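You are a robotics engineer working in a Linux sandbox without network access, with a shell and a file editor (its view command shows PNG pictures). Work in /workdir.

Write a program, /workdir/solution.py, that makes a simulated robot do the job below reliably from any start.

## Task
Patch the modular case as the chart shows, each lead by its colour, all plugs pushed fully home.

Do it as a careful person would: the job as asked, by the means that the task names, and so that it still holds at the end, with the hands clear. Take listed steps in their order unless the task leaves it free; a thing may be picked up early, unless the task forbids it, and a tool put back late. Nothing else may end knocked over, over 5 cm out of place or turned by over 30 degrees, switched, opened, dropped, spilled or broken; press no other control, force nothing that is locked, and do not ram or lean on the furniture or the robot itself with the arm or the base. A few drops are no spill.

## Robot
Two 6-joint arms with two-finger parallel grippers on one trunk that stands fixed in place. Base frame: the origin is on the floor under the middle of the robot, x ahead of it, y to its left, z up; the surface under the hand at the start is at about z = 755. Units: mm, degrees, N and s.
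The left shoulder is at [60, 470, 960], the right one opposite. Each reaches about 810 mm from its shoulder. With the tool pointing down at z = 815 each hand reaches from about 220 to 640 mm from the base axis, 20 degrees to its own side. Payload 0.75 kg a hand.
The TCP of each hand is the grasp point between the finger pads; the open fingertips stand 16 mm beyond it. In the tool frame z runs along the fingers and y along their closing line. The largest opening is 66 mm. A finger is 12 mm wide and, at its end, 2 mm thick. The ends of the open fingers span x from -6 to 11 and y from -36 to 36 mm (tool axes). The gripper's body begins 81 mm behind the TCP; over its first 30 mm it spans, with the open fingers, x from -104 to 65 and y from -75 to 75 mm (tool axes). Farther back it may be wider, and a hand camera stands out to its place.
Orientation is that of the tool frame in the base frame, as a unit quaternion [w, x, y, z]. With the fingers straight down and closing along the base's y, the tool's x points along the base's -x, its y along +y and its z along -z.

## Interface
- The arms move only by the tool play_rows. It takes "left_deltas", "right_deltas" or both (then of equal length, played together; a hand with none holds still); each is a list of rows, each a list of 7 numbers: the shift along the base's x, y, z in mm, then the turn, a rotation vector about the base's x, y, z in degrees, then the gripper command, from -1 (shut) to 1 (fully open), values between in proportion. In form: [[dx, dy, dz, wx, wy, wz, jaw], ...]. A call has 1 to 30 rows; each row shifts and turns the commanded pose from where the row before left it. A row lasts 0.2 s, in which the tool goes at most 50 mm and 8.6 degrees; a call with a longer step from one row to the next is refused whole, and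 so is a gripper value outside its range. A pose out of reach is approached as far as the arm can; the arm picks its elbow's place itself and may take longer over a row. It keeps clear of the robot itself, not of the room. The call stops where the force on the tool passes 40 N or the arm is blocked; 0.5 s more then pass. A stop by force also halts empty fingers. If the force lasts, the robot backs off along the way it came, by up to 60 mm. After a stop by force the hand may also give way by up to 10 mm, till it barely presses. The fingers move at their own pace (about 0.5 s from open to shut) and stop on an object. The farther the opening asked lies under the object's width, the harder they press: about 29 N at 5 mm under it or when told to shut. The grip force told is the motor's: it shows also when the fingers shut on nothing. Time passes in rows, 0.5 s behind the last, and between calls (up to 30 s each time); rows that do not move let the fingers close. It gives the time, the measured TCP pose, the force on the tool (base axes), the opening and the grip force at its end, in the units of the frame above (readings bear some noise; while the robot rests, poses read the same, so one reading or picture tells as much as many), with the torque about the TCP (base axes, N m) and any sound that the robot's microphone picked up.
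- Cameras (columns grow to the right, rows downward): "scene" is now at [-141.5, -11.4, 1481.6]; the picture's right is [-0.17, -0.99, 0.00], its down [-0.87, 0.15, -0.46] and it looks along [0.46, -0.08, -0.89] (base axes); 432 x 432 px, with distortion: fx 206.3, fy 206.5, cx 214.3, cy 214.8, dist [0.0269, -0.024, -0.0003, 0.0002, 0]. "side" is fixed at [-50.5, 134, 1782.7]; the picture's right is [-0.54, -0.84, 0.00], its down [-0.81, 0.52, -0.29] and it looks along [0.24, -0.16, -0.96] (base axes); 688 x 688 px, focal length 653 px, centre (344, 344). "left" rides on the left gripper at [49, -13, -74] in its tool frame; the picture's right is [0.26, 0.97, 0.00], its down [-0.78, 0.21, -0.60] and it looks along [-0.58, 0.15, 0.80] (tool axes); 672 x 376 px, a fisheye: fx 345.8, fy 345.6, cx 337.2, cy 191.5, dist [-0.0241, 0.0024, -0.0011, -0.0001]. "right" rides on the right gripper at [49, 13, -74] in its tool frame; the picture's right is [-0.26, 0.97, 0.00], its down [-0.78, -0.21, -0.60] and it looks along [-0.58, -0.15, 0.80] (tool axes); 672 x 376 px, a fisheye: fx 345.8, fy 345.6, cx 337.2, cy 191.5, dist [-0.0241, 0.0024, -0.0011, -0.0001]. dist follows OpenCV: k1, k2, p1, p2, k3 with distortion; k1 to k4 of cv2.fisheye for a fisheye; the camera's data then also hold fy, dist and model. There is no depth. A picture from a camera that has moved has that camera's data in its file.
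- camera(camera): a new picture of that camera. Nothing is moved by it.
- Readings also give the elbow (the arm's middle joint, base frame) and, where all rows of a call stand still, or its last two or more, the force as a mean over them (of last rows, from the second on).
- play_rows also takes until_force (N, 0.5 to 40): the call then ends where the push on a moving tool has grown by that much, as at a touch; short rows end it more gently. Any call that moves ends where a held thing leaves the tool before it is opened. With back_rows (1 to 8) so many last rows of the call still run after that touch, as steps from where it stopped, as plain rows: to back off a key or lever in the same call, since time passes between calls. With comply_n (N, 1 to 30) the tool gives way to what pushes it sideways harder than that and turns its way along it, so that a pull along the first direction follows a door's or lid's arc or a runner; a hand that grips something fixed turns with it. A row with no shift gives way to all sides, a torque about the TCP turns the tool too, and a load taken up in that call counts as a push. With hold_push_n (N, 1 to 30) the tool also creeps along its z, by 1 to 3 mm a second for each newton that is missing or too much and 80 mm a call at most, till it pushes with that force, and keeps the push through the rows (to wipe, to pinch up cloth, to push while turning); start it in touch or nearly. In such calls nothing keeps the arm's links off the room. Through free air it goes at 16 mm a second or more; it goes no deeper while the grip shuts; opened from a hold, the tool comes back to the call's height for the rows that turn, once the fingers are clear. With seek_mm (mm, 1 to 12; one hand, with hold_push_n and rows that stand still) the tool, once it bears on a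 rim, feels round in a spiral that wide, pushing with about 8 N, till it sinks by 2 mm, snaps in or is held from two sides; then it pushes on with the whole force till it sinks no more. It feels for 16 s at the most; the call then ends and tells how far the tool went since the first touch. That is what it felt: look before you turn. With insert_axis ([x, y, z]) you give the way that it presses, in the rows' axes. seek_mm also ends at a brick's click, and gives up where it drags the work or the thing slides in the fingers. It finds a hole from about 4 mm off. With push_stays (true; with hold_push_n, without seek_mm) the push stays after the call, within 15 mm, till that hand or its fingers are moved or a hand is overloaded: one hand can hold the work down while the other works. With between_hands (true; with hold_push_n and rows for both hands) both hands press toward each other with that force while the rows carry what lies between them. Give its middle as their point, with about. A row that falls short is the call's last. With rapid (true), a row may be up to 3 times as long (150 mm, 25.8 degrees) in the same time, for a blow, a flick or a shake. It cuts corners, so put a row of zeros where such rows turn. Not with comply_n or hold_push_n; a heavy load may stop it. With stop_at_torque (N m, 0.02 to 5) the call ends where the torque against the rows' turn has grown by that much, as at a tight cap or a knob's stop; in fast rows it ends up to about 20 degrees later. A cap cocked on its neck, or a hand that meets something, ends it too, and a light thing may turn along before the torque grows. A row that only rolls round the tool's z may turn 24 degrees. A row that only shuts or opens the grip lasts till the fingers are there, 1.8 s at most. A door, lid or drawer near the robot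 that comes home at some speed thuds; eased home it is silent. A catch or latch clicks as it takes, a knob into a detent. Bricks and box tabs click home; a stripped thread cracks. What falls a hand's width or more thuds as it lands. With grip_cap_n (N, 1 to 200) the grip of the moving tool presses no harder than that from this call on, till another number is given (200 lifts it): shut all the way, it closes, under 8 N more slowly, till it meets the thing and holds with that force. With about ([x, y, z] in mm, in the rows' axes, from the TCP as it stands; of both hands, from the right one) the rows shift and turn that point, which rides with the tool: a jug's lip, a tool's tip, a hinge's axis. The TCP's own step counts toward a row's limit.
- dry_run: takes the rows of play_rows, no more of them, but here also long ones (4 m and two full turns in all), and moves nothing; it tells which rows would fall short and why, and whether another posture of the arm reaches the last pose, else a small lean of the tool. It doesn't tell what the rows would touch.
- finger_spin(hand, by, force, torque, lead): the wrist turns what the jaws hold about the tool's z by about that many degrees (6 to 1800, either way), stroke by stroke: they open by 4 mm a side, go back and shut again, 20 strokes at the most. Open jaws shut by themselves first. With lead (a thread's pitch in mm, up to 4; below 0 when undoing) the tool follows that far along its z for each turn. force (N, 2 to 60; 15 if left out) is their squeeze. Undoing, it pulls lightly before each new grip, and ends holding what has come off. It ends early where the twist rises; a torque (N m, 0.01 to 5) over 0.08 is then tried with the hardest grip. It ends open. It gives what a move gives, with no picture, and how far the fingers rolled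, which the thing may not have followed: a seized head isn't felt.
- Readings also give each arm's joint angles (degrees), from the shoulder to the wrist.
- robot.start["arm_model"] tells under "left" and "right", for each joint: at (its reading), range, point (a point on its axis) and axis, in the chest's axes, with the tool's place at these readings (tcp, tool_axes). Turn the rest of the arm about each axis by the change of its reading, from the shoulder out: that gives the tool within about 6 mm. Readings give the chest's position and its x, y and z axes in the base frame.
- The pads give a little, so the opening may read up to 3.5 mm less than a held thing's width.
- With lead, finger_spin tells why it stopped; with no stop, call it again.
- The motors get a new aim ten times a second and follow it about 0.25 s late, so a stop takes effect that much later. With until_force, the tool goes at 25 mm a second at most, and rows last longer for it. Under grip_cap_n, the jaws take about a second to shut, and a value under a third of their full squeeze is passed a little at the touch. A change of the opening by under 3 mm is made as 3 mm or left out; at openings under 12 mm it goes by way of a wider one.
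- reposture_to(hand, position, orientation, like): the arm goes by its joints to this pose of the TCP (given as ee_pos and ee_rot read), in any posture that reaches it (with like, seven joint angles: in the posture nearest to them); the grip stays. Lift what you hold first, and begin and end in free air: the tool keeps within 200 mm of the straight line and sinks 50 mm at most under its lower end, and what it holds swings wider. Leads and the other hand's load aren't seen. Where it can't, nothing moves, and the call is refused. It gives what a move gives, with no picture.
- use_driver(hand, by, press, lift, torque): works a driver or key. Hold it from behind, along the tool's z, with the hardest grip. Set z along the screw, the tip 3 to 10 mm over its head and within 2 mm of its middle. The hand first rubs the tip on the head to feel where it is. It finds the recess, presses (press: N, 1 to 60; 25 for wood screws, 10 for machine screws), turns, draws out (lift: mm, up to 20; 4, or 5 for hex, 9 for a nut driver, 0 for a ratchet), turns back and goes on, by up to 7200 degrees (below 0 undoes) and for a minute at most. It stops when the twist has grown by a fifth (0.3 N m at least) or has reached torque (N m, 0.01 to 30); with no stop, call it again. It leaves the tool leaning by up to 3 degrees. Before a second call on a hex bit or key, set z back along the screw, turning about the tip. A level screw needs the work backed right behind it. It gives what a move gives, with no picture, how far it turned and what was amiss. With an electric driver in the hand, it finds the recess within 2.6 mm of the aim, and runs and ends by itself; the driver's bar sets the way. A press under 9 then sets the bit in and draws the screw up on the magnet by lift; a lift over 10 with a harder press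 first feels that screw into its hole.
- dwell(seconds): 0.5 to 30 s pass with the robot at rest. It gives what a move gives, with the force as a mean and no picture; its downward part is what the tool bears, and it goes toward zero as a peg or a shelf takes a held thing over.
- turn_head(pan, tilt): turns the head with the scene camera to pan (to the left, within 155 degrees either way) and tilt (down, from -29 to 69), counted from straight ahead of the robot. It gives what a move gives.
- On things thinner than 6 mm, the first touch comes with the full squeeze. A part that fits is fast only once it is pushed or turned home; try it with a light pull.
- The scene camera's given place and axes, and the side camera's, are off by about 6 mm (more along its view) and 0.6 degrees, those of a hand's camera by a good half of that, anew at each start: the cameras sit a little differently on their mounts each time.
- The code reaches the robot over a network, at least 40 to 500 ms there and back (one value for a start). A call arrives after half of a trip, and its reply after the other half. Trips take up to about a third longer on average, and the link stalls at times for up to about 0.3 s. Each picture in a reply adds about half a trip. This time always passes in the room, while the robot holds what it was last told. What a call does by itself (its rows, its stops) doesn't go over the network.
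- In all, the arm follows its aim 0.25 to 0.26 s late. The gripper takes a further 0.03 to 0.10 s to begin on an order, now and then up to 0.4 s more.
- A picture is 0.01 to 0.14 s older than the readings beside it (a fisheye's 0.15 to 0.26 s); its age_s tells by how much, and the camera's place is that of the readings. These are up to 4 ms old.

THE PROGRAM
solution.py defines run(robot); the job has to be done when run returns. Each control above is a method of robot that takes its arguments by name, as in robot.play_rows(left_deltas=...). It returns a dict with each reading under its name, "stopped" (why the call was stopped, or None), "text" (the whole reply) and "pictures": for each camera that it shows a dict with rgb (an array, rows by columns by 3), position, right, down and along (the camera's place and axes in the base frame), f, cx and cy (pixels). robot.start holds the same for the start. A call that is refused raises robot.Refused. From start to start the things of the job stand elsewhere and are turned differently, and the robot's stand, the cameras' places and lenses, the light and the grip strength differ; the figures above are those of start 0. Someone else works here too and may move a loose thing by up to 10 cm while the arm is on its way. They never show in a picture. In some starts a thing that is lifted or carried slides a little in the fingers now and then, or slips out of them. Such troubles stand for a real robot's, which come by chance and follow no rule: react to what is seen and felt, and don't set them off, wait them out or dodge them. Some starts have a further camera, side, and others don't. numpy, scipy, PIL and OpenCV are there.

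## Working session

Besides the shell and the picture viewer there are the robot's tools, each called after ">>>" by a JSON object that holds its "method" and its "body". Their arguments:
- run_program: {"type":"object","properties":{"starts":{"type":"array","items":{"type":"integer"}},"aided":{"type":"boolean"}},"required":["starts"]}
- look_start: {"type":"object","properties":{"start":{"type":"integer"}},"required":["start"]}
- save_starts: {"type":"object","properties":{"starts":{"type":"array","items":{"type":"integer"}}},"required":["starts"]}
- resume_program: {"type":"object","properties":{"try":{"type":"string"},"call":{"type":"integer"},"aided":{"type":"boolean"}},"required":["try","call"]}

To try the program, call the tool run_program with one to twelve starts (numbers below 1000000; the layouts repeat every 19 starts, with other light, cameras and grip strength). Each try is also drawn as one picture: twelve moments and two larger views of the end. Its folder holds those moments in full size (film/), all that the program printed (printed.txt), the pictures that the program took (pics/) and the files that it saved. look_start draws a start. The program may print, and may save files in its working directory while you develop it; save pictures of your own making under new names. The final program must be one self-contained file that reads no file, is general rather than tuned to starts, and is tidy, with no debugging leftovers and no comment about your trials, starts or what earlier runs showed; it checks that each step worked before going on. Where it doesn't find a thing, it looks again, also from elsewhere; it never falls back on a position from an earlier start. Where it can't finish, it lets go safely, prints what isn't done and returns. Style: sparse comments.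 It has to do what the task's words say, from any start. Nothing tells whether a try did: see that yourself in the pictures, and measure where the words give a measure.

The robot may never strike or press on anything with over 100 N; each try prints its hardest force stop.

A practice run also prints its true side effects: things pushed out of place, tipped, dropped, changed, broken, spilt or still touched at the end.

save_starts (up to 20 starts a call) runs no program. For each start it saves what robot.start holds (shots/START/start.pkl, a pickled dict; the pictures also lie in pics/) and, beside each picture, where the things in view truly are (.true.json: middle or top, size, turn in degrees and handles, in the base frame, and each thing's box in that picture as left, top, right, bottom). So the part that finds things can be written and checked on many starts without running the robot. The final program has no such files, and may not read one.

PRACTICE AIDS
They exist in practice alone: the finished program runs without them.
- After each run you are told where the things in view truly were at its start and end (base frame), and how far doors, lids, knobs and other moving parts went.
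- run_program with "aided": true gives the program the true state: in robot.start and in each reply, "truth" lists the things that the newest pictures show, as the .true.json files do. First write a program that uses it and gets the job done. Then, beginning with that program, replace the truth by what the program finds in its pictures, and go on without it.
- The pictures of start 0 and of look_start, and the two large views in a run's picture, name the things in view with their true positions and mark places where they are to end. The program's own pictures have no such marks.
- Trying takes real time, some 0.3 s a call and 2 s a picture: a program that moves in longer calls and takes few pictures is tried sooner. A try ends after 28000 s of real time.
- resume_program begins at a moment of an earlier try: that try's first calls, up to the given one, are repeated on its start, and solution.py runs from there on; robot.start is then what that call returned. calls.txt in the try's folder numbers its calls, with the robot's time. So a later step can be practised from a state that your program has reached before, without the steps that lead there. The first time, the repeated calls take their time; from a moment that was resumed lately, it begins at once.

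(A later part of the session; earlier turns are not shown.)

```bash
cd /workdir && ls && wc -l src/*.py solution.py && cat src/g_job.py
```

```text
an2.py
ba0.pkl
ba0.py
cal.pkl
cl.py
dev.py
dev2.py
devlib.py
e1.py
e10.py
e11.py
e12.py
e13.py
e14.py
e15.py
e16.py
e17.py
e18.py
e2.py
e3.py
e4.py
e5.py
e6.py
e7.py
e8.py
e9.py
geo.py
held.py
mk.sh
mont.py
o.sh
pics
plot.py
runs
sh.py
shots
solution.py
src
src_016
start0
t1.py
t10.py
t11.py
t12.py
t13.py
t14.py
t15.py
t16.py
t17.py
t18.py
t19.py
t2.py
t20.py
t21.py
t22.py
t23.py
t24.py
t25.py
t26.py
t27.py
t28.py
t29.py
t3.py
t4.py
t5.py
t6.py
t7.py
t8.py
t9.py
tl.py
v
   186 src/a_base.py
   186 src/b_panel.py
   281 src/c_arm.py
   233 src/d_plug.py
    55 src/e_chart.py
    73 src/f_site.py
   702 src/g_job.py
  1825 solution.py
  3541 total


PICK_TILT, CARRY_SLANT = -25.0, 25.0
HANG_HEIGHT, CARRY_HEIGHT = 1165.0, 70.0
HOME_DEPTH, PARKED_DEPTH = 30.0, 16.0
GOOD_GRIP = held_guess(CARRY_SLANT)
ON_SHOULDER = held_guess(CARRY_SLANT, 9.8, 31.1)  # a plug with the fingertips on the top of its body
PAD = np.array([0.0, 0.0, 12.0])
HOLDING_WIDTH = 10.5
# Looks at the panel, as the left arm takes them: azimuth, tilt, offset from the middle, height.
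VANTAGES = ((0, -5, 0, 220), (0, -20, 80, 190), (0, 15, 60, 190), (-70, 28, 30, 160), (-80, 0, 0, 170),
            (-80, -20, 60, 180), (-45, -10, 60, 190), (45, -25, 80, 170), (90, -25, 90, 170))


def gripping(R, point):
    return pose(R, point - R @ PAD)


def watching(R, point, height):
    """The tool's pose with its camera so high over a point, which it sees past the fingertips."""
    sight = R @ unit([-0.42, 0, 0.9])
    return pose(R, point + sight * height / sight[2] - R @ [49, 0, -74])


def over(mouth, height, plug, azimuth):
    """The tool's pose with its plug upright and the tip so high over a jack."""
    R = facing(azimuth, slant_of(plug))
    R = turn(np.degrees(np.cross(R @ plug.axis, -UP))) @ R
    return pose(R, mouth + UP * height - R @ plug.tip)


def behind(mouth, azimuth, distance):
    """The tool's pose so far back from where it holds a seated plug."""
    T = over(mouth, -HOME_DEPTH, GOOD_GRIP, azimuth)
    return shifted(T, -T[:3, 2] * distance)


def patching_order(marked):
    """Hands that come from the front tip loops backward: none should then lie over a jack that is still to be plugged."""
    def covered(order):
        return sum(row * (min(c for _, c in marked[first]) <= col <= max(c for _, c in marked[first]))
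                   for first, later in itertools.combinations(order, 2) for row, col in marked[later])
    return min(itertools.permutations(marked), key=covered)


class Job:
    def __init__(self, robot):
        self.rig = Rig(robot)
        self.arms = self.rig.arms
        self.marked, self.loose, self.held, self.sights = {}, {}, {}, {}
        self.pressed, self.home, self.case_checked = set(), set(), False

    # Getting to know the place

    def withdraw(self, *arms):
        self.rig.move({arm: pose(facing(-arm.sign * 40, 10), [230, arm.sign * 330, 1050]) for arm in arms})

    def find_case(self):
        for head in (None, (0, 60), (25, 55), (-25, 55), (0, 45)):
            if head:
                self.rig.robot.turn_head(pan=head[0], tilt=head[1])
                self.rig.resting = False
            view = self.rig.picture("scene")
            score, T = find_case(view, DESK_HEIGHT + CASE_HEIGHT)
            self.note("far", score)
            if score > 0.62:
                return Panel(T, view)
        raise Setback("the case was not found")

    def panel_vantage(self, arm, azimuth, tilt, y, height):
        """A pose close to the one described that the arm reaches and from which it sees enough jacks."""
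        jacks, hidden = apply(self.panel.T, list(JACKS.values())), finger_mask(arm.lens)
        for lean, aside in itertools.product((0, 12, 24), range(y, y + 120, 20)):
            R = turn([-arm.sign * lean, 0, 0]) @ facing(arm.sign * azimuth, tilt)
            T = watching(R, self.site.at(5, arm.sign * aside, 0), height)
            T[2, 3] = max(T[2, 3], self.panel.T[2, 3] + 80)
            pixels = arm.lens.project(jacks, T @ arm.mount)
            seen = arm.lens.inside(pixels, 15) & (arm.lens.sample(pixels[None], hidden)[0] == 0)
            if seen.sum() >= 8 and self.site.merit(arm, T, FULL_OPENING) > 6:
                return T
        return None

    def calibrate(self, arm, views):
        """Shows the panel to the arm's camera from many postures; gives how many views were of use."""
        used, unused = 0, []
        for vantage in VANTAGES:
            T = self.panel_vantage(arm, *vantage)
            if T is None:
                continue
            self.rig.move({arm: T})
            views.append(self.rig.look(arm))
            if self.panel.register(views[-1]) and self.calibration.add(views[-1]):
                used += 1
            else:
                unused.append(views[-1])
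        for view in views:
            self.calibration.predict(view)
        self.panel.learn([view for view in views if self.panel.register(view)][:9])
        for view in unused if used else ():
            self.calibration.predict(view)
            used += (self.panel.register(view) or self.panel.locate(view, 8) >= 10) and self.calibration.add(view)
        for view in views:
            self.calibration.predict(view)
        arm.cast = self.panel.cast([view for view in views if view.arm is arm])
        self.note("calibrated", arm.side, used, len(unused), len(views), arm.bias)
        return used

    def study_chart(self, views):
        """Reads the chart, looking at it again from nearer until it agrees with itself and with the leads at hand."""
        for tilt in (30, 40, None):
            for view in views:
                self.calibration.predict(view)
            self.site.chart, marked = read_chart(views, self.panel.T)
            self.marked = {colour: keys for colour, keys in marked.items() if len(keys) == 2}
            at_hand = {colour for colour, plugs in self.loose.items() if len(plugs) >= 2}
            self.note("chart", marked, at_hand)
            if tilt is None or self.marked == marked and at_hand <= marked.keys():
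                return
            for arm in self.arms:
                T = pose(facing(-arm.sign * 25, tilt), self.site.at(-30, arm.sign * (3 * tilt - 30), 120))
                if self.site.merit(arm, T, FULL_OPENING) > 0:
                    self.rig.move({arm: T})
                    views.append(self.rig.look(arm))
                    self.withdraw(arm)

    def prepare(self):
        self.withdraw(*self.arms)
        self.panel = self.find_case()
        self.site, self.calibration = Site(self.panel), Calibration(self.panel, self.arms)
        views, self.loose = [], {}
        for arm in sorted(self.arms, key=lambda arm: norm(arm.chain.shoulder - self.panel.T[:3, 3])):
            if self.calibrate(arm, views) < 4:
                raise Setback("the panel was not seen well enough")
            self.survey(arm, PALETTE, *next(self.lookouts(arm)))
            self.withdraw(arm)
        self.study_chart(views)

    def follow_case(self, view):
        """Finds the panel in a view, wherever it is, and takes note if the case has moved."""
        view.T, view.slack = view.expected, (15.0, 4.0)
        if not (self.panel.locate(view) or self.panel.register(view)):
            return False
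        self.calibration.predict(known := copy.copy(view))
        self.note("case", gap(view.T, known.T))
        if self.calibration.add(view):
            return True
        self.calibration.loosen(known.T @ inv(view.T) @ self.panel.T)
        return bool(self.panel.locate(known)) and self.calibration.add(known)

    def check_case(self):
        """Makes sure of where the case is, by a free hand's camera if there is one."""
        free = [arm for arm in self.arms if arm not in self.held]
        for _ in range(2):
            for arm in free:
                arm.opening, found = FULL_OPENING, False
                for azimuth, tilt, y in ((-30, 10, 40), (-60, 0, 60), (0, -5, 80)):
                    T = self.panel_vantage(arm, azimuth, tilt, y + 70 * len(self.held), 260)
                    if not found and T is not None:
                        self.rig.move({arm: T})
                        found = self.follow_case(self.rig.look(arm))
                self.withdraw(arm)
                if found:
                    return True
            if not free:
                self.meet(azimuth=45)
                if any(self.follow_case(self.rig.look(arm)) for arm in self.arms):
                    return True
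            self.calibration.loosen(self.find_case().T)
        return False

    # Picking a plug up

    def lookouts(self, arm):
        """Poses from which an arm looks for leads, with the place that each shows; the likeliest comes first."""
        site, s = self.site, arm.sign
        yield pose(facing(s * 90, PICK_TILT), site.at(50, s * 310, 125)), site.at(45, s * 280, 0)
        spots = [site.at(x, s * y, 0) for x, y in ((-20, 370), (130, 370), (150, 250), (-40, 220), (0, 70))]
        for spot in spots + [np.array([120.0, s * y, 0]) for y in (60, 220)]:
            spot[2] = site.level_at(spot)
            poses = [watching(facing(s * azimuth, -15), spot, 230) for azimuth in (-70, 0, 90)]
            T = max(poses, key=lambda T: site.merit(arm, T, FULL_OPENING))
            if site.merit(arm, T, FULL_OPENING) > 0:
                yield T, spot

    def survey(self, arm, colours, T, spot):
        """Notes the plugs that lie around a place."""
        arm.opening = FULL_OPENING
        self.rig.move({arm: T})
        view = self.rig.look(arm)
        levels = {self.site.level_at(spot + [x, y, 0]) for x in (-90, 0, 90) for y in (-60, 0, 60)}
        for colour, level in itertools.product(colours, levels):
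            found = lying_plugs(view, colour, level, spot, 200)
            self.loose.setdefault(colour, []).extend(p for p in found if self.site.level_at(p.centre) == level)

    def pick_pose(self, plug, lean=0.0):
        R = turn(plug.axis * plug.axis[1] * lean) @ facing(bearing(plug.axis) + 180, PICK_TILT)
        return gripping(R, plug.centre - 2 * plug.axis)

    def picks(self, colour):
        """The ends of the likeliest lead of a colour that can be taken, each with an arm; the easiest comes first."""
        plugs = self.loose.get(colour, [])
        best = max(plugs, key=lambda p: p.score - norm(p.centre - self.panel.T[:3, 3]) / 2000, default=None)
        ends = [p for p in plugs if norm(p.centre - best.centre) < 300 and p.score > best.score - 0.1]
        options = [(self.site.merit(arm, self.pick_pose(p), 28) + p.score, arm, p) for p in ends for arm in self.arms]
        return [option[1:] for option in sorted(options, key=lambda option: -option[0]) if option[0] > 1]

    def search(self, colour):
        for count in (1, None):
            for arm in self.arms:
                for lookout in itertools.islice(self.lookouts(arm), count):
                    if not self.picks(colour):
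                        self.loose[colour] = []
                        self.survey(arm, [colour], *lookout)
                self.withdraw(arm)
                if self.picks(colour):
                    return
        raise Setback("the lead was not found where a hand can take it")

    def hover(self, colour):
        """Brings a hand over an end of the lead; gives the arm, the plug and the lean that clears the robot's body."""
        if not self.picks(colour):
            self.search(colour)
        options = self.picks(colour)
        del self.loose[colour]
        for arm, plug in options:
            arm.opening = 28
            self.rig.move({arm: shifted(self.pick_pose(plug, 8), UP * 130)})
            for lean, allowed in itertools.chain(((lean, 0) for lean in (0, 8, 16, 24)), [(0, 5)]):
                if self.rig.shortfall(arm, shifted(self.pick_pose(plug, lean), UP * (allowed - 5))) <= allowed:
                    return arm, plug, lean
            self.withdraw(arm)
        raise Setback("the lead lies too close to the robot")

    def fetch(self, colour):
        rig, (arm, plug, lean) = self.rig, self.hover(colour)
        level = self.site.level_at(plug.centre)
        for height, reach in ((60, 25), (22, 15)):
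            rig.settle(arm, shifted(self.pick_pose(plug, lean), UP * height), within=4)
            found = lying_plugs(rig.look(arm), colour, level, plug.centre, reach, SHADE)
            found = [p for p in found if angle(p.axis, plug.axis) < 40]
            if not found:
                raise Setback("the plug is no longer where it was seen")
            plug = found[0]
        self.note("lying", arm, colour, plug, lean)
        for height in (9, 4, 1.5, 0):
            rig.move({arm: shifted(self.pick_pose(plug, lean), UP * height)}, speed=8)
        self.grip(arm, plug)
        rig.move({arm: shifted(self.pick_pose(plug, lean), UP * 45)}, speed=15)
        self.measure(arm)

    def grip(self, arm, plug):
        self.rig.jaws(arm, 0)
        if arm.width < HOLDING_WIDTH:
            raise Setback("the fingers missed the plug")
        self.held[arm], self.sights[arm] = plug.moved(inv(arm.T)), []

    def release(self, arm):
        self.held.pop(arm, None)
        self.rig.jaws(arm, 26)

    def measure(self, arm, place=3.0, degrees=6.0, doubt=0.05):
        """Finds how the plug sits in the fingers, by earlier pictures too unless it has clearly slid; gives the view."""
        view = self.rig.look(arm)
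        sight = held_sight(view)
        plug = held_plug([sight], self.held[arm], place, degrees)
        if plug.score < 0.55:
            guesses = (held_guess(20), held_guess(50), held_guess(25, 5, 22))
            plug = best_of([plug] + [held_plug([sight], guess, 6, 12) for guess in guesses])
        sights, alone = self.sights[arm][-3:] + [sight], plug
        if len(sights) > 1:
            joint = held_plug(sights, self.held[arm], 1.5, 3)
            plug, sights = (joint, sights) if sight.rate(joint) > plug.score - doubt else (plug, [sight])
        self.note("held", arm, plug, alone, len(sights), sight.rate(plug))
        self.held[arm], self.sights[arm] = plug, sights
        if arm.width < HOLDING_WIDTH or plug.score < 0.33:
            raise Setback("the plug is not seen in the fingers")
        return view

    def pivot(self, arm):
        """Swings the plug toward the fingers' direction by leaning its pin on the case's cheek."""
        rig, out, extra = self.rig, self.panel.T[:3, 1] * arm.sign, 4.0
        for _ in range(3):
            plug = self.held[arm]
            start = slant_of(plug)
            if start < CARRY_SLANT + 7:
                return
            hinge = plug.centre + plug.axis * ((PAD - plug.centre) @ plug.axis)
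            length = norm(plug.tip - hinge) - PIN_RADIUS
            ball = self.site.at(45, arm.sign * (PANEL_Y + PIN_RADIUS), -24)

            def leaning(share, back):
                tilt = min(start - CARRY_SLANT, 15) * (1 - share)
                swing = np.radians(start + (CARRY_SLANT - start) * share - tilt)
< truncated lines 375-465 >
...as lost from sight")
        rig.move({taker: grasp(25)}, speed=10)
        for _ in range(3):
            rig.settle(taker, grasp(), within=1.5, speed=6)
            plug = refit([Sight(rig.look(taker), colour)], 4, 4, 3, 3)
            miss = (grasp()[:3, 3] - taker.T[:3, 3]) @ R
            self.note("there", taker, colour, plug, plug.moved(inv(taker.T)).centre, miss)
            if plug.score < FOUND or norm(miss * [1, 0.3, 1]) < 3.5:
                break
        self.grip(taker, plug)
        self.meet()
        self.measure(taker, 4, 8)
        self.measure(holder)

    # Plugging in

    def approaches(self, arm, key, plug=None):
        """The ways for an arm to plug a jack, as merit and azimuth; the best comes first."""
        plug, mouth = plug or self.held.get(arm, GOOD_GRIP), self.panel.jack(key)

        def merit(azimuth):
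            room = self.site.merit(arm, over(mouth, -HOME_DEPTH, plug, azimuth), 26, key)
            return room - abs(azimuth + arm.sign * 50) / 20 * np.clip(room / 10, 0, 1)
        return sorted(((merit(azimuth), azimuth) for azimuth in -arm.sign * np.arange(10, 125, 10)), reverse=True)

    def ease(self, arm, key, plug=None):
        return self.approaches(arm, key, plug)[0][0]

    def azimuth_for(self, arm, key):
        """The best way to a jack at which the robot lets the hand press fully."""
        ways = self.approaches(arm, key)
        ways = [way for way in ways if way[0] > min(ways[0][0] - 1, 4)]
        for _, azimuth in ways:
            if not self.rig.shortfall(arm, over(self.panel.jack(key), -HOME_DEPTH - 3, ON_SHOULDER, azimuth), push=29):
                return azimuth
        return ways[0][1]

    def sight_jack(self, view, key):
        """Where a jack is by the readings of the arm that took the view; None if the panel isn't seen where it was."""
        view.slack = (1.5, 0.3)
        count = self.panel.locate(view, 5)
        self.note("panel", count, apply(view.expected @ inv(view.T), self.panel.jack(key)) - self.panel.jack(key))
        return apply(view.expected @ inv(view.T), self.panel.jack(key)) if count else None

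    def push(self, arm, plug, mouth, azimuth, deepest, force, hardest):
        """Pushes a plug down its jack, harder where it sticks; True if it snapped home."""
        rig, rig.heard = self.rig, ""

        def depth():
            return mouth[2] - apply(arm.T, plug.tip)[2]

        def aim_at(deep, push):
            done = rig.follow({arm: [over(mouth, -deep, plug, azimuth)] * 2}, free=False, push=push)
            self.note("push", round(deep), push, apply(arm.T, plug.tip) - mouth, arm.force, rig.heard)
            return done

        with contextlib.suppress(Setback):
            while force <= hardest and depth() < deepest and "snap" not in rig.heard:
                before = depth()
                if not aim_at(before + 3, force):
                    break
                force += 3 * (depth() - before < 2)
            if deepest >= PARKED_DEPTH:
                aim_at(depth(), 0)
        return "snap" in rig.heard

    def enter(self, arm, key, azimuth):
        """Brings the pin into a jack; gives where the jack is by the arm's readings."""
        rig = self.rig

        def lower(height, **options):
            rig.move({arm: over(mouth, height, self.held[arm], azimuth)}, **options)
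            return apply(arm.T, self.held[arm].tip) - mouth

        view = self.measure(arm, 2, 4)
        mouth = self.sight_jack(view, key)
        seen = mouth is not None or self.follow_case(view)
        mouth = self.panel.jack(key) if mouth is None else mouth
        for height in (30, 10):
            lower(height, speed=12)
            nearer = self.sight_jack(self.measure(arm, 2, 3, doubt=0.12), key)
            if nearer is not None:
                mouth, seen = nearer, True
        if not (seen or self.case_checked):
            raise Setback("the panel is not seen where it was")
        for height in (6, 3, 2, 1.5, 1, 1):
            if norm(lower(height)[:2]) < 0.6 and height < 4:
                break
        if lower(-6, speed=3, free=False)[2] < -1.5:
            self.push(arm, self.held[arm], mouth, azimuth, 11, 2, 5)
        self.measure(arm, 2, 3, doubt=0.12)
        miss = apply(arm.T, self.held[arm].tip) - mouth
        self.note("entered", miss)
        if miss[2] > -7 or norm(miss[:2]) > 4:
            raise Setback("the pin did not go into its jack")
        return mouth

    def insert(self, arm, key, home=True):
        rig, jack, other = self.rig, self.panel.jack(key), self.rig.other(arm)
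        azimuth, tip = self.azimuth_for(arm, key), apply(arm.T, self.held[arm].tip) - jack
        self.note("insert", arm.side, key, azimuth, self.ease(arm, key), home)
        height = CARRY_HEIGHT if norm(tip[:2]) > 65 else np.clip(tip[2], 30, CARRY_HEIGHT)
        if tip[2] < height - 15 and other not in self.held:
            rig.shift(arm, UP * (height - tip[2]), speed=15)
        goals = {arm: over(jack, height, self.held[arm], azimuth)}
        if other in self.held:
            goals[other] = pose(facing(-other.sign * 65, 26), [self.panel.T[0, 3] - 125, jack[1] + other.sign * 150, 915])
        rig.move(goals, speed=20)
        mouth = self.enter(arm, key, azimuth)
        plug, self.site.seated[key] = self.held.pop(arm), self.colour
        snapped = self.push(arm, plug, mouth, azimuth, *((HOME_DEPTH + 5, 5, 11) if home else (PARKED_DEPTH, 2, 5)))
        self.release(arm)
        rig.move({arm: behind(mouth, azimuth, 50)}, speed=10)
        if home:
            self.press_home(arm, key, azimuth, snapped)
        self.leave(arm)

    def leave(self, arm):
        self.rig.shift(arm, -arm.T[:3, 2] * 130, speed=20)
        self.withdraw(arm)

    # Plugs that stand in jacks

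    def visit(self, arm, key):
        """Brings the open fingers from the front to just behind the plug in a jack; gives the azimuth."""
        azimuth, arm.opening = self.azimuth_for(arm, key), 26
        T = behind(self.panel.jack(key), azimuth, 50)
        front = -unit(T[:3, 2] * [1, 1, 0]) * 60
        self.rig.move({arm: shifted(T, front + UP * 140)})
        self.rig.move({arm: shifted(T, front + UP * 25)}, speed=20)
        self.rig.move({arm: T}, speed=12)
        return azimuth

    def inspect(self, arm, key, depth):
        """Where a jack is by the arm's readings, and how deep its plug is seen to sit (None: not seen)."""
        view, jack, colour = self.rig.look(arm), self.panel.jack(key), self.site.seated[key]
        mouth = self.sight_jack(view, key)
        plug = standing_plug(view, colour, jack, depth)
        self.note("standing", arm, colour, plug, plug.tip - jack)
        if mouth is None:
            if plug.score < FOUND and not self.case_checked:
                raise Setback("the panel is not seen where it was")
            mouth = np.r_[plug.centre[:2], jack[2]] if plug.score > FOUND else jack
        return mouth, (jack[2] - plug.tip[2] if plug.score > FOUND else None)

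    def forget(self, key):
        del self.site.seated[key]
        self.pressed.discard(key)
        self.home.discard(key)

    def press_home(self, arm, key, azimuth, felt=False):
        """Presses on the plug's shoulder, with the fingers shut round its neck, until it is felt and seen to be home."""
        rig = self.rig
        for attempt in range(3):
            if felt:
                self.pressed.add(key)
            mouth, depth = self.inspect(arm, key, 26)
            if felt if depth is None else key in self.pressed and depth > HOME_DEPTH - 2:
                self.home.add(key)
                return
            if attempt == 2:
                raise Setback("the plug did not go home")
            T = over(mouth, 3 - (depth or PARKED_DEPTH + 4), ON_SHOULDER, azimuth)
            rig.move({arm: shifted(T, UP * 5)}, speed=8)
            rig.settle(arm, T, speed=8, tries=2)
            rig.jaws(arm, 0)
            self.note("neck", arm.width, gap(arm.T, T))
            if arm.width < 0.5:
                self.forget(key)
                raise Setback("the plug is not in its jack")
            self.push(arm, ON_SHOULDER, mouth, azimuth, HOME_DEPTH + 8, 8, 29)
            felt = True
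            self.release(arm)
            rig.move({arm: behind(mouth, azimuth, 50)}, speed=10)

    def unplug(self, arm, key):
        rig, azimuth = self.rig, self.visit(arm, key)
        expected = HOME_DEPTH if key in self.pressed else PARKED_DEPTH
        mouth, depth = self.inspect(arm, key, expected)
        T = over(mouth, -(depth or expected), GOOD_GRIP, azimuth)
        for back in (10, 3, 0):
            rig.move({arm: shifted(T, -T[:3, 2] * back)}, speed=8)
        self.forget(key)
        self.grip(arm, GOOD_GRIP.moved(T))
        for lift in (8, 16, 26):
            rig.move({arm: shifted(T, UP * lift)}, speed=5, free=False)
        rig.move({arm: shifted(T, UP * (expected + 30))}, speed=10)
        self.measure(arm)

    def review(self):
        """Looks along the panel from the front; a plug that is not seen to be home no longer counts as such."""
        seen = {}
        for arm, columns in zip(self.arms, ((0.5, 2), (6.5, 5, 3.5))):
            arm.opening = FULL_OPENING
            for column in columns:
                spot = self.site.at(-30, 140 - 40 * column, 0)
                poses = [behind(spot, -arm.sign * azimuth, 110) for azimuth in (20, 35, 50, 70)]
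                T = next((T for T in poses if self.site.merit(arm, T, FULL_OPENING) > 4), None)
                if T is None:
                    continue
                self.rig.move({arm: T})
                view = self.rig.look(arm)
                self.sight_jack(view, (0, 0))
                for key in self.home:
                    if abs(key[1] - column) < 2.6:
                        plug = standing_plug(view, self.site.seated[key], self.panel.jack(key), 27)
                        seen[key] = best_of([plug, seen.get(key, plug)])
            self.leave(arm)
        self.note("review", {key: (round(p.score, 2), round(self.panel.T[2, 3] - p.tip[2], 1)) for key, p in sorted(seen.items())})
        self.home = {key for key, plug in seen.items() if plug.score > FOUND and self.site.local(plug.tip)[2] < 3 - HOME_DEPTH}

    # One lead

    def spare_jack(self, keys):
        """A free jack that both arms reach, in which one can leave a plug for the other."""
        def merit(key):
            far = max(norm(JACKS[key] - JACKS[other]) for other in keys)
            return min(*(self.ease(arm, key, GOOD_GRIP) for arm in self.arms), 10) - far / 60
        return max((key for key in JACKS if key not in self.site.seated and key not in keys), key=merit)

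    def handiest(self, keys):
        """The arm that best reaches these jacks, with the lead's loop ahead of it rather than under it."""
        middle = np.mean([JACKS[key][1] for key in self.marked[self.colour]])
        return max(self.arms, key=lambda arm: min(*(self.ease(arm, key) for key in keys), 6)
                   + np.sign(arm.sign * (JACKS[keys[0]][1] - middle)))

    def ill_held(self, arm):
        plug = self.held[arm]
        return plug.score < 0.4 or not 8 < slant_of(plug) < 45 or not 4 < plug.centre[2] < 23

    def advance(self, keys):
        """Takes the next step for the lead in hand, by where its two ends are."""
        placed = [key for key, colour in self.site.seated.items() if colour == self.colour]
        parked = [key for key in placed if key not in keys]
        todo = sorted((key for key in keys if key not in placed), key=lambda key: key[1])
        holders = [arm for arm in self.arms if arm in self.held]
        loose = 2 - len(holders) - len(placed)
        if loose == 2:
            self.fetch(self.colour)
        elif loose == 1 and holders:
            self.pivot(holders[0])
            self.hang(holders[0])
            self.take_hanging(self.rig.other(holders[0]))
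        elif loose == 1:
            self.unplug(self.handiest(placed), placed[0])
        elif len(holders) == 2 and any(map(self.ill_held, holders)):
            self.put_down(max(holders, key=self.ill_held))
            raise Setback("a plug sat badly in the fingers")
        elif holders:
            if len(holders) < len(todo):
                todo = [max(todo, key=lambda key: (self.ease(holders[0], key) > 2, norm(JACKS[key] - JACKS[parked[0]])))]
            arm, key = min(zip(holders, todo), key=lambda plan: self.ease(*plan))
            self.insert(arm, *((key, True) if self.ease(arm, key) > 2 else (self.spare_jack(keys), False)))
        elif parked:
            self.unplug(self.handiest(parked[:1] + todo[:1]), parked[0])
        else:
            key = next(key for key in keys if key not in self.home)
            arm = self.handiest([key])
            self.press_home(arm, key, self.visit(arm, key))
            self.leave(arm)

    def recover(self):
        """Gets the hands into free air, and finds out what they still hold and where the case is."""
        rig = self.rig
        for arm in self.arms:
            if arm.load.any():
                rig.move({arm: arm.T}, free=False)
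            if arm not in self.held or arm.width < HOLDING_WIDTH:
                self.release(arm)
            rise = self.panel.T[2, 3] + CARRY_HEIGHT + 55 - arm.T[2, 3]
            if rise > 10:
                rig.shift(arm, UP * rise, speed=10)
        for arm in self.arms:
            if arm not in self.held:
                self.withdraw(arm)
        self.case_checked = self.check_case()
        for arm in list(self.held):
            try:
                self.measure(arm, 4, 8)
            except Setback:
                self.put_down(arm)

    def patch(self, colour):
        self.colour, keys, setbacks, shaken = colour, self.marked[colour], 0, False
        for _ in range(40):
            if self.home.issuperset(keys) or setbacks > 7:
                break
            self.note("state", colour, keys)
            try:
                if shaken:
                    self.recover()
                self.advance(keys)
                shaken = self.case_checked = False
            except Setback as setback:
                print(f"{colour} lead: {setback}")
                setbacks, shaken = setbacks + 1, True
        if shaken or self.held:
            self.let_go()
        self.note("done", colour)

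    def let_go(self):
        for arm in self.arms:
            with contextlib.suppress(Setback):
                if arm in self.held:
                    self.put_down(arm)
                else:
                    self.release(arm)
                    self.leave(arm)
        self.held.clear()

    def undone(self):
        return [colour for colour in patching_order(self.marked) if not self.home.issuperset(self.marked[colour])]

    def work(self):
        for colour in self.undone():
            self.patch(colour)
        self.review()
        for colour in self.undone():
            self.patch(colour)
```

```bash
cd /workdir && cat mk.sh dev.py e15.py o.sh && cat src/c_arm.py
```

```text
#!/bin/bash
cat src/[a-y]_*.py "$@" > solution.py


import pickle,time
np.set_printoptions(precision=1,suppress=True,linewidth=200)
LOG=[]; CALLS=[]; DEV=dict(truth=None,verbose=True)
class Spy:
    def __init__(s,robot): s._r=robot; s.start=robot.start; s.Refused=robot.Refused; s.n=0; s.t=0; DEV['truth']=robot.start.get('truth'); DEV['spy']=s
    def __getattr__(s,name):
        if name=='dry_run': return lambda **kw: (setattr(s,'n',s.n+1), s._r.dry_run(**kw))[1]
        def call(**kw):
            L=getattr(s._r,name)(**kw); s.n+=1; s.t=L.get('time',s.t)
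            CALLS.append((s.n,name,kw,{k:v for k,v in L.items() if k not in('pictures','truth')}))
            if name=='camera':
                DEV['truth']=L.get('truth'); DEV['shot']=L['pictures'][kw['camera']]
            else:
                extra=[l[:230] for l in L['text'].split('\n') if not l.startswith(('time','left_','right_','chest','head','left joints','right joints','stops so far'))]
                if extra: print(f'   >>#{s.n}',extra)
            return L
        return call
_move,_look,_jaws=Rig.move,Rig.look,Rig.jaws
def move(s,goals,*a,**k):
    r=_move(s,goals,*a,**k)
    if DEV['verbose']:
        for arm,T in goals.items(): print(f"#{s.robot.n} t={s.robot.t} {arm.side[0]} {arm.T[:3,3]} miss={gap(arm.T,T)} F={arm.force} w={arm.width} q={arm.q.round().astype(int)}")
    return r
def note(cam,v,rig,**kw):
    sh=dict(DEV['shot']); sh['jpg']=cv2.imencode('.jpg',sh.pop('rgb')[...,::-1],[cv2.IMWRITE_JPEG_QUALITY,98,cv2.IMWRITE_JPEG_SAMPLING_FACTOR,cv2.IMWRITE_JPEG_SAMPLING_FACTOR_444])[1]
    import traceback; who=[f.name for f in traceback.extract_stack()[:-2]][-3:]
    LOG.append(dict(cam=cam,name='/'.join(who),shot=sh,T=v.T.copy(),T0=v.T.copy(),call=rig.robot.n,time=rig.robot.t,truth=DEV['truth'],arms={a.side:dict(T=a.T,q=a.q,bias=a.bias,mount=a.mount,width=a.width,opening=a.opening,cast=getattr(a,'cast',None)) for a in rig.arms},**kw))
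    if 0: print(f'   pic {len(LOG)-1} {cam} {who[-1]}')
def look(s,arm):
    v=_look(s,arm); note(arm.side,v,s); return v
def fmt(p): return f'[{p.score:.2f} c={p.centre} ax={p.axis.round(2).tolist()}]'
def vs_truth(p,colour):
    P=true_plugs(colour)
    if not P: return ''
    c,d,tilt=min(P,key=lambda k:norm(k[0]-p.centre)); return f'| T z={c[2]:.0f} err={p.centre+10*p.axis-c} tilt {angle(p.axis,-UP):.1f}/{tilt}'+('' if d is None else f' dir {angle(d,p.axis):.1f}')
class Pk(pickle.Pickler):
    def persistent_id(s,o):
        if isinstance(o,type) and globals().get(o.__name__) is o and o.__module__==Job.__module__: return o.__name__
        if isinstance(o,Spy): return 'spy'
class Upk(pickle.Unpickler):
    def persistent_load(s,n): return DEV['spy'] if n=='spy' else globals()[n]
def checkpoint(j):
    keep=j.sights; j.sights={a:[] for a in keep}
    with open(f'ck_{j.rig.robot.n}.pkl','wb') as f: Pk(f).dump(j)
    j.sights=keep
def jnote(s,what,*a):
    head=f'#{s.rig.robot.n} t={s.rig.robot.t:.0f} p{len(LOG)-1} {what}'
    if what=='state':
        DEV['colour']=a[0]; checkpoint(s); print(head,a[0],[x.side[0] for x in s.held],[k for k,c in s.site.seated.items() if c==a[0]])
    elif what=='held':
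        arm,p,alone,n,own=a; colour=DEV['colour']; w=p.moved(arm.T); LOG[-1]['plug']=(w.centre,w.axis); LOG[-1]['colour']=colour; LOG[-1]['inhand']=(p.centre,p.axis)
        print(head,arm.side[0],f'{p.score:.2f} n{n} slant {slant_of(p):.1f} c={p.centre} tip={p.tip} (own {own:.2f} alone {alone.score:.2f} {slant_of(alone):.1f} {norm(alone.tip-p.tip):.1f}) w={arm.width}',vs_truth(w,colour))
    elif what in('hanging','near','there','lying','standing'):
        arm,colour,p=a[:3]; LOG[-1]['plug']=(p.centre,p.axis); LOG[-1]['colour']=colour; print(head,fmt(p),vs_truth(p,colour),*a[3:])
    elif what=='done':
        v=s.rig.picture('scene'); note('scene',v,s.rig)
        print(head,a[0],[(t['name'].split()[0],[round(x) for x in apply(inv(s.panel.T),t['centre'])],round(t['top_z']-806)) for t in DEV['truth'] or [] if t['name'].endswith('modular lead') and t['name'].split()[0] in s.site.seated.values()],[[round(x) for x in t['centre']-s.panel.jack(min(JACKS,key=lambda k:norm(s.panel.jack(k)-t['centre'])))*[1,1,0]] for t in DEV['truth'] or [] if t['name']==a[0]+' modular plug'])
    else: print(head,*a)
Job.note=jnote
def jaws(s,arm,o):
    _jaws(s,arm,o)
    if DEV['verbose']: print(f'#{s.robot.n} jaws {arm.side[0]} {o} -> {arm.width}')
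Rig.move,Rig.look,Rig.jaws=move,look,jaws
def snap(rig,cam):
    v=View(rig.robot.camera(camera=cam)['pictures'][cam]); note(cam,v,rig); return v
def dump():
    pickle.dump(LOG,open('log.pkl','wb'))
def true_plugs(name):
    P=[t for t in DEV['truth'] or [] if t['name']==name+' modular plug']; L=[t for t in DEV['truth'] or [] if t['name']==name+' modular lead']
    out=[]
    for t in P:
        c=np.array(t['centre']); d=None
        if L:
            rear=min(np.array(L[0]['corners']),key=lambda k:abs(norm(k-c)-33))
            if abs(norm(rear-c)-33)<3: d=unit(c-rear)
        out.append((c,d,t['tilt']))
    return out
def tr(name): print('   T',name,[(c,None if d is None else d.round(2).tolist(),t) for c,d,t in true_plugs(name)])
_follow=Rig.follow; STEPS=[]
def follow(s,paths,*a,**k):
    pre={arm:(arm.q.copy(),arm.heading.copy(),arm.aim.copy(),arm.chain.inverse(p[-1],arm.q+arm.bias)-arm.bias) for arm,p in paths.items()}
    try: return _follow(s,paths,*a,**k)
    finally:
        for arm,(q,h,aim,goal) in pre.items(): STEPS.append(dict(n=s.robot.n,side=arm.side,q0=q,h0=h,aim0=aim,goal=goal,q1=arm.q.copy(),h1=arm.heading.copy(),free=k.get('free',True),rows=len(paths[arm]),F=arm.force))
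Rig.follow=follow
class Tee:
    def __init__(s): s.f=open('out.txt','w')
    def write(s,t): s.f.write(t); s.f.flush()
    def flush(s): pass
RESUME=None
def run(robot):
    import sys,traceback
    t0=time.time(); DEV['verbose']=False; spy=Spy(robot); old=sys.stdout; sys.stdout=Tee(); end='ok'
    try:
        if RESUME and robot.start['time']>1:
            for path in RESUME:
                j=Upk(open(path,'rb')).load()
                if abs(j.rig.reply['time']-robot.start['time'])<1.5: break
            spy.n=int(path.split('_')[-1][:-4]); j.rig.resting=False
        else: j=Job(spy)
        main(j)
    except Setback as e: end=f'SETBACK {e}'
    except Exception: end=traceback.format_exc()[-600:]
    finally: print(end); sys.stdout=old; dump(); pickle.dump(STEPS,open('steps.pkl','wb')); pickle.dump(CALLS,open('calls.pkl','wb')); print(end,'sim',spy.t,'wall',round(time.time()-t0))
def main(j):
    j.prepare(); print(patching_order(j.marked),j.panel.T[:3,3],{c:[round(p.score,2) for p in P] for c,P in j.loose.items()})
    j.work(); print('UNDONE',j.undone())
#!/bin/bash
# o.sh RUN [grep pattern]
sed 's/\[ */[/g; s/  */ /g' runs/$1/out.txt | grep -E "${2:-.}" | cut -c1-${3:-200}


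JOINTS = [0, 1, 3, 4, 5, 6]
DOWN = np.diag([-1.0, 1.0, -1.0])
FULL_OPENING = 66.0
STICTION = np.array([0.15, 1.05, 0.32, 0.12, 0.18, 0.15])  # degrees
STIFFNESS = np.array([27.0, 46.0, 69.0, 12.0, 33.0, 6.0])  # N mm / square degree


def facing(azimuth, tilt=0.0, lean=0.0):
    """Tool axes with the fingers tilted toward an azimuth and the camera trailing."""
    return turn([0, 0, azimuth]) @ turn([lean, 0, 0]) @ turn([0, -tilt, 0]) @ DOWN


def bearing(v):
    return float(np.degrees(np.arctan2(v[1], v[0])))


def wrapped(degrees):
    return (degrees + 180) % 360 - 180


class Chain:
    def __init__(self, start, side):
        model = start["arm_model"][side]
        chest = pose(np.array(start["chest axes"]).T, start["chest position"])
        self.rest = np.array(model["at"])[JOINTS]
        self.limits = np.array(model["range"])[JOINTS]
        self.points = apply(chest, np.array(model["point"])[JOINTS])
        self.axes = unit(np.array(model["axis"])[JOINTS] @ chest[:3, :3].T)
        self.tool = chest @ pose(np.array(model["tool_axes"]).T, model["tcp"])
        self.shoulder = self.points[1]

    def forward(self, q, jacobian=False):
        R, t, points, axes = np.eye(3), np.zeros(3), [], []
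        for r, point, axis in zip(turn(self.axes * (q - self.rest)[:, None]), self.points, self.axes):
            points.append(R @ point + t)
            axes.append(R @ axis)
            t = t + R @ (point - r @ point)
            R = R @ r
        T = np.eye(4)
        T[:3, :3], T[:3, 3] = R @ self.tool[:3, :3], R @ self.tool[:3, 3] + t
        if not jacobian:
            return T
        axes = np.array(axes)
        return T, np.vstack([np.radians(np.cross(axes, T[:3, 3] - points).T), axes.T])

    def inverse(self, T, q):
        q, weight = np.array(q, float), np.repeat([1.0, 3.0], 3)
        for _ in range(30):
            now, J = self.forward(q, True)
            error, J = gap(T, now) * weight, J * weight[:, None]
            if np.abs(error).max() < 0.02:
                break
            step = np.linalg.solve(J.T @ J + 0.02 * np.eye(6), J.T @ error)
            q += step * min(1, 25 / np.abs(step).max())
        return q

    def stretch(self, T):
        """Distance from the shoulder to the wrist when the tool is at T."""
        return norm(apply(T, [0, 0, -200]) - self.shoulder)

    def posture(self, T):
        """Joint angles for T with the elbow up and the wrist bent down; None if there are none."""
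        if self.stretch(T) > 594:
            return None
        spin = self.axes[0, 2]
        out = bearing(apply(T, [0, 0, -200]) - self.shoulder)
        roll = wrapped(out - bearing(T[:3, 1]) + 90)
        q = np.array([spin * out, 5, 110, 0, 70, spin * roll])
        q = wrapped(self.inverse(T, q))
        if q[4] < 0:
            q = wrapped(self.inverse(T, q * [1, 1, 1, 1, -1, 1] + [0, 0, 0, 180, 0, 180]))
        within = np.all(q > self.limits[:, 0] + 4) and np.all(q < self.limits[:, 1] - 4)
        return q if within and np.abs(gap(T, self.forward(q))).max() < 0.5 else None


class Arm:
    """q: joint readings; bias: what the cameras showed them to be off by; aim: the commanded angles."""

    load = np.zeros(6)

    def __init__(self, start, side):
        self.side, self.sign = side, 1 if side == "left" else -1
        self.chain = Chain(start, side)
        self.bias = np.zeros(6)
        self.opening = FULL_OPENING
        self.read(start)
        self.aim = self.q.copy()
        self.heading = np.zeros(6)
        self.lens = View(start["pictures"][side])
        self.lens.arm, self.lens.width = self, FULL_OPENING
        self.mount = inv(self.reading) @ self.lens.T

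    def read(self, reply):
        w, x, y, z = reply[self.side + "_ee_rot"]
        self.reading = pose(Rotation.from_quat([x, y, z, w]).as_matrix(), reply[self.side + "_ee_pos"])
        self.q = self.chain.inverse(self.reading, np.array(reply[self.side + "_joint angles"])[JOINTS])
        self.force = np.array(reply[self.side + "_ft_force"])
        self.width = reply[self.side + "_gripper_width"]

    @property
    def T(self):
        return self.chain.forward(self.q + self.bias)

    def route(self, goal):
        """The poses on the way to the goal, by fraction: a straight line, turning the way the joints allow."""
        start, q = self.T, self.q + self.bias
        whole = gap(goal, start)
        end = self.chain.posture(goal) if norm(whole[3:]) > 60 else None
        if end is None:
            return lambda s: nudged(start, whole * s)
        return lambda s: pose(self.chain.forward(q + (end - q) * s)[:3, :3], start[:3, 3] + whole[:3] * s)

    def aims(self, poses, push=0.0):
        """Commands that lead through the poses, with each joint led ahead by its stiction and its share of a push down."""
        at, aim, aims = self.q, self.aim - self.load, []
        q = self.q + self.bias
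        for T in poses:
            q = self.chain.inverse(T, q)
            step = q - self.bias - at
            moves = np.abs(step) > 0.04
            self.heading = np.where(moves, np.sign(step), self.heading)
            at = at + step * moves
            aim = np.where(moves, at + STICTION * self.heading, aim)
            aims.append(aim)
        before, self.load = self.load, -push * self.chain.forward(q, True)[1][2] / STIFFNESS
        return list(aims + np.linspace(before, self.load, len(aims) + 1)[1:])

    def rows(self, aims):
        poses = [self.chain.forward(q) for q in [self.aim] + aims]
        return [np.r_[gap(b, a), self.opening / 33 - 1] for a, b in zip(poses, poses[1:])]


class Rig:
    def __init__(self, robot):
        self.robot = robot
        self.left, self.right = (Arm(robot.start, side) for side in SIDES)
        self.arms = (self.left, self.right)
        self.reply = robot.start
        self.resting, self.heard = False, ""

    def other(self, arm):
        return self.right if arm is self.left else self.left

    def _take(self, reply):
        self.reply = reply
        for arm in self.arms:
            arm.read(reply)

    def play(self, aims, **options):
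        """Plays joint commands; False if the robot fell short."""
        rows = {arm: np.array(arm.rows(aims[arm])) for arm in aims}
        size = np.max([np.maximum(np.linalg.norm(r[:, :3], axis=1) / 49, np.linalg.norm(r[:, 3:6], axis=1) / 8.5)
                       for r in rows.values()], 0)
        parts = np.maximum(np.ceil(size), 1).astype(int)
        for arm, r in rows.items():
            r[:, :6] /= parts[:, None]
            rows[arm] = np.repeat(r, parts, 0).tolist()
        self.resting = False
        for first in range(0, parts.sum(), 30):
            self._take(self.robot.play_rows(**{arm.side + "_deltas": r[first:first + 30] for arm, r in rows.items()},
                                            **options))
            self.heard += "".join(line for line in self.reply["text"].splitlines() if line.startswith("heard"))
            stopped = self.reply["stopped"]
            if stopped or "out of reach" in self.reply["text"]:
                for arm in aims:
                    if stopped or not arm.load.any():
                        arm.aim, arm.load = arm.q.copy(), np.zeros(6)
                if stopped:
                    raise Setback(f"the robot {stopped.split(';')[0]}")
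                return False
        for arm in aims:
            arm.aim = aims[arm][-1]
        return True

    def follow(self, paths, free=True, push=0.0, **options):
        """Leads hands through poses; in free air, what they then miss by is taken as the offset of the commands."""
        before = {arm: arm.q for arm in paths}
        done = self.play({arm: arm.aims(poses, push) for arm, poses in paths.items()}, **options)
        for arm in paths if done and free else ():
            way = np.abs(arm.q - before[arm])
            due = np.where(way > 0.4, arm.q + STICTION * arm.heading, np.clip(arm.aim, arm.q - STICTION, arm.q + STICTION))
            arm.aim = arm.aim + (due - arm.aim) * np.interp(way.max(), [1, 4], [0.6, 1])
        return done

    def move(self, goals, speed=30.0, spin=7.0, eased=False, **options):
        """Moves hands to poses at so many mm and degrees a row."""
        routes = {arm: arm.route(goal) for arm, goal in goals.items()}
        rows = 1.0
        for route in routes.values():
            steps = np.array([gap(route(s + 0.125), route(s)) for s in np.arange(0, 1, 0.125)])
            rows = max(rows, 8 * np.linalg.norm(steps[:, :3], axis=1).max() / speed,
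                       8 * np.linalg.norm(steps[:, 3:], axis=1).max() / spin)
        share = np.linspace(0, 1, int(np.ceil(rows * (1.5 if eased else 1))) + 1)[1:]
        if eased:
            share = (1 - np.cos(np.pi * share)) / 2
        return self.follow({arm: [route(s) for s in share] for arm, route in routes.items()}, **options)

    def shift(self, arm, by, **options):
        return self.move({arm: shifted(arm.T, by)}, **options)

    def settle(self, arm, goal, within=1.0, tries=3, **options):
        """Moves, and corrects until the readings are at the goal."""
        for _ in range(tries):
            if not self.move({arm: goal}, **options):
                return False
            if norm(gap(goal, arm.T)[:3]) < within:
                break
        return True

    def shortfall(self, arm, T, push=0.0):
        """By how many mm the robot would stop short of a nearby pose, to keep clear of itself."""
        row = arm.rows(copy.copy(arm).aims([T], push))[0].tolist()
        text = self.robot.dry_run(**{arm.side + "_deltas": [row]})["text"]
        return max(map(float, re.findall(r"short by ([\d.]+)", text)), default=0.0)

    def jaws(self, arm, opening):
        arm.opening = opening
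        self.play({arm: [arm.aim] * 3})

    def wait(self, seconds):
        self._take(self.robot.dwell(seconds=seconds))
        self.resting = True

    def picture(self, camera):
        if not self.resting:
            self.wait(0.5)
        return View(self.robot.camera(camera=camera)["pictures"][camera])

    def look(self, arm):
        view = self.picture(arm.side)
        view.T = view.expected = arm.T @ arm.mount
        view.arm, view.q, view.width = arm, arm.q, arm.width
        return view


class Calibration:
    """A Kalman filter for the case's frame, the arms' joint offsets and their cameras' mounts."""

    CASE = [10, 10, 3, 0.05, 0.05, 1.5]
    ARM = [1, 0.7, 0.8, 2.5, 1.7, 3, 2.5, 2.5, 2.5, 0.3, 0.3, 0.3]
    NOISE = np.diag(np.repeat([0.4, 0.1], 3) ** 2)

    def __init__(self, panel, arms):
        self.panel, self.arms = panel, arms
        self.case, self.mounts = panel.T, [arm.mount for arm in arms]
        self.x = np.zeros(30)
        self.P = np.diag(np.r_[self.CASE, self.ARM, self.ARM] ** 2)

    def _camera(self, view, x):
        i = self.arms.index(view.arm)
        own = x[6 + 12 * i:18 + 12 * i]
        return view.arm.chain.forward(view.q + own[:6]) @ nudged(self.mounts[i], own[6:])

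    def predict(self, view):
        view.T = view.expected = self._camera(view, self.x)

    def loosen(self, T):
        """Forgets where on the desk the case was; it is now about at T."""
        self.case = self.panel.T = nudged(self.panel.T, gap(T, self.panel.T) * [1, 1, 0, 0, 0, 1])
        self.x[:6] = 0
        self.P[:6], self.P[:, :6] = 0, 0
        self.P[:6, :6] = np.diag(np.square([40, 40, 0.5, 0.05, 0.05, 8]))

    def add(self, view):
        """Takes in a view that the panel has corrected; False if it contradicts the earlier ones."""
        seen, x = inv(self.panel.T) @ view.T, self.x
        for _ in range(3):
            miss, H = slopes(lambda x: gap(self._camera(view, x), nudged(self.case, x[:6]) @ seen), x)
            surprise = H @ (x - self.x) - miss
            weight = np.linalg.inv(H @ self.P @ H.T + view.spread + self.NOISE)
            gain = self.P @ H.T @ weight
            x = self.x + gain @ surprise
        if surprise @ weight @ surprise > 60:
            return False
        self.x, self.P = x, self.P - gain @ H @ self.P
        self.panel.T = nudged(self.case, x[:6])
        for arm, mount, own in zip(self.arms, self.mounts, x[6:].reshape(2, 12)):
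            arm.bias, arm.mount = own[:6], nudged(mount, own[6:])
        return True
```

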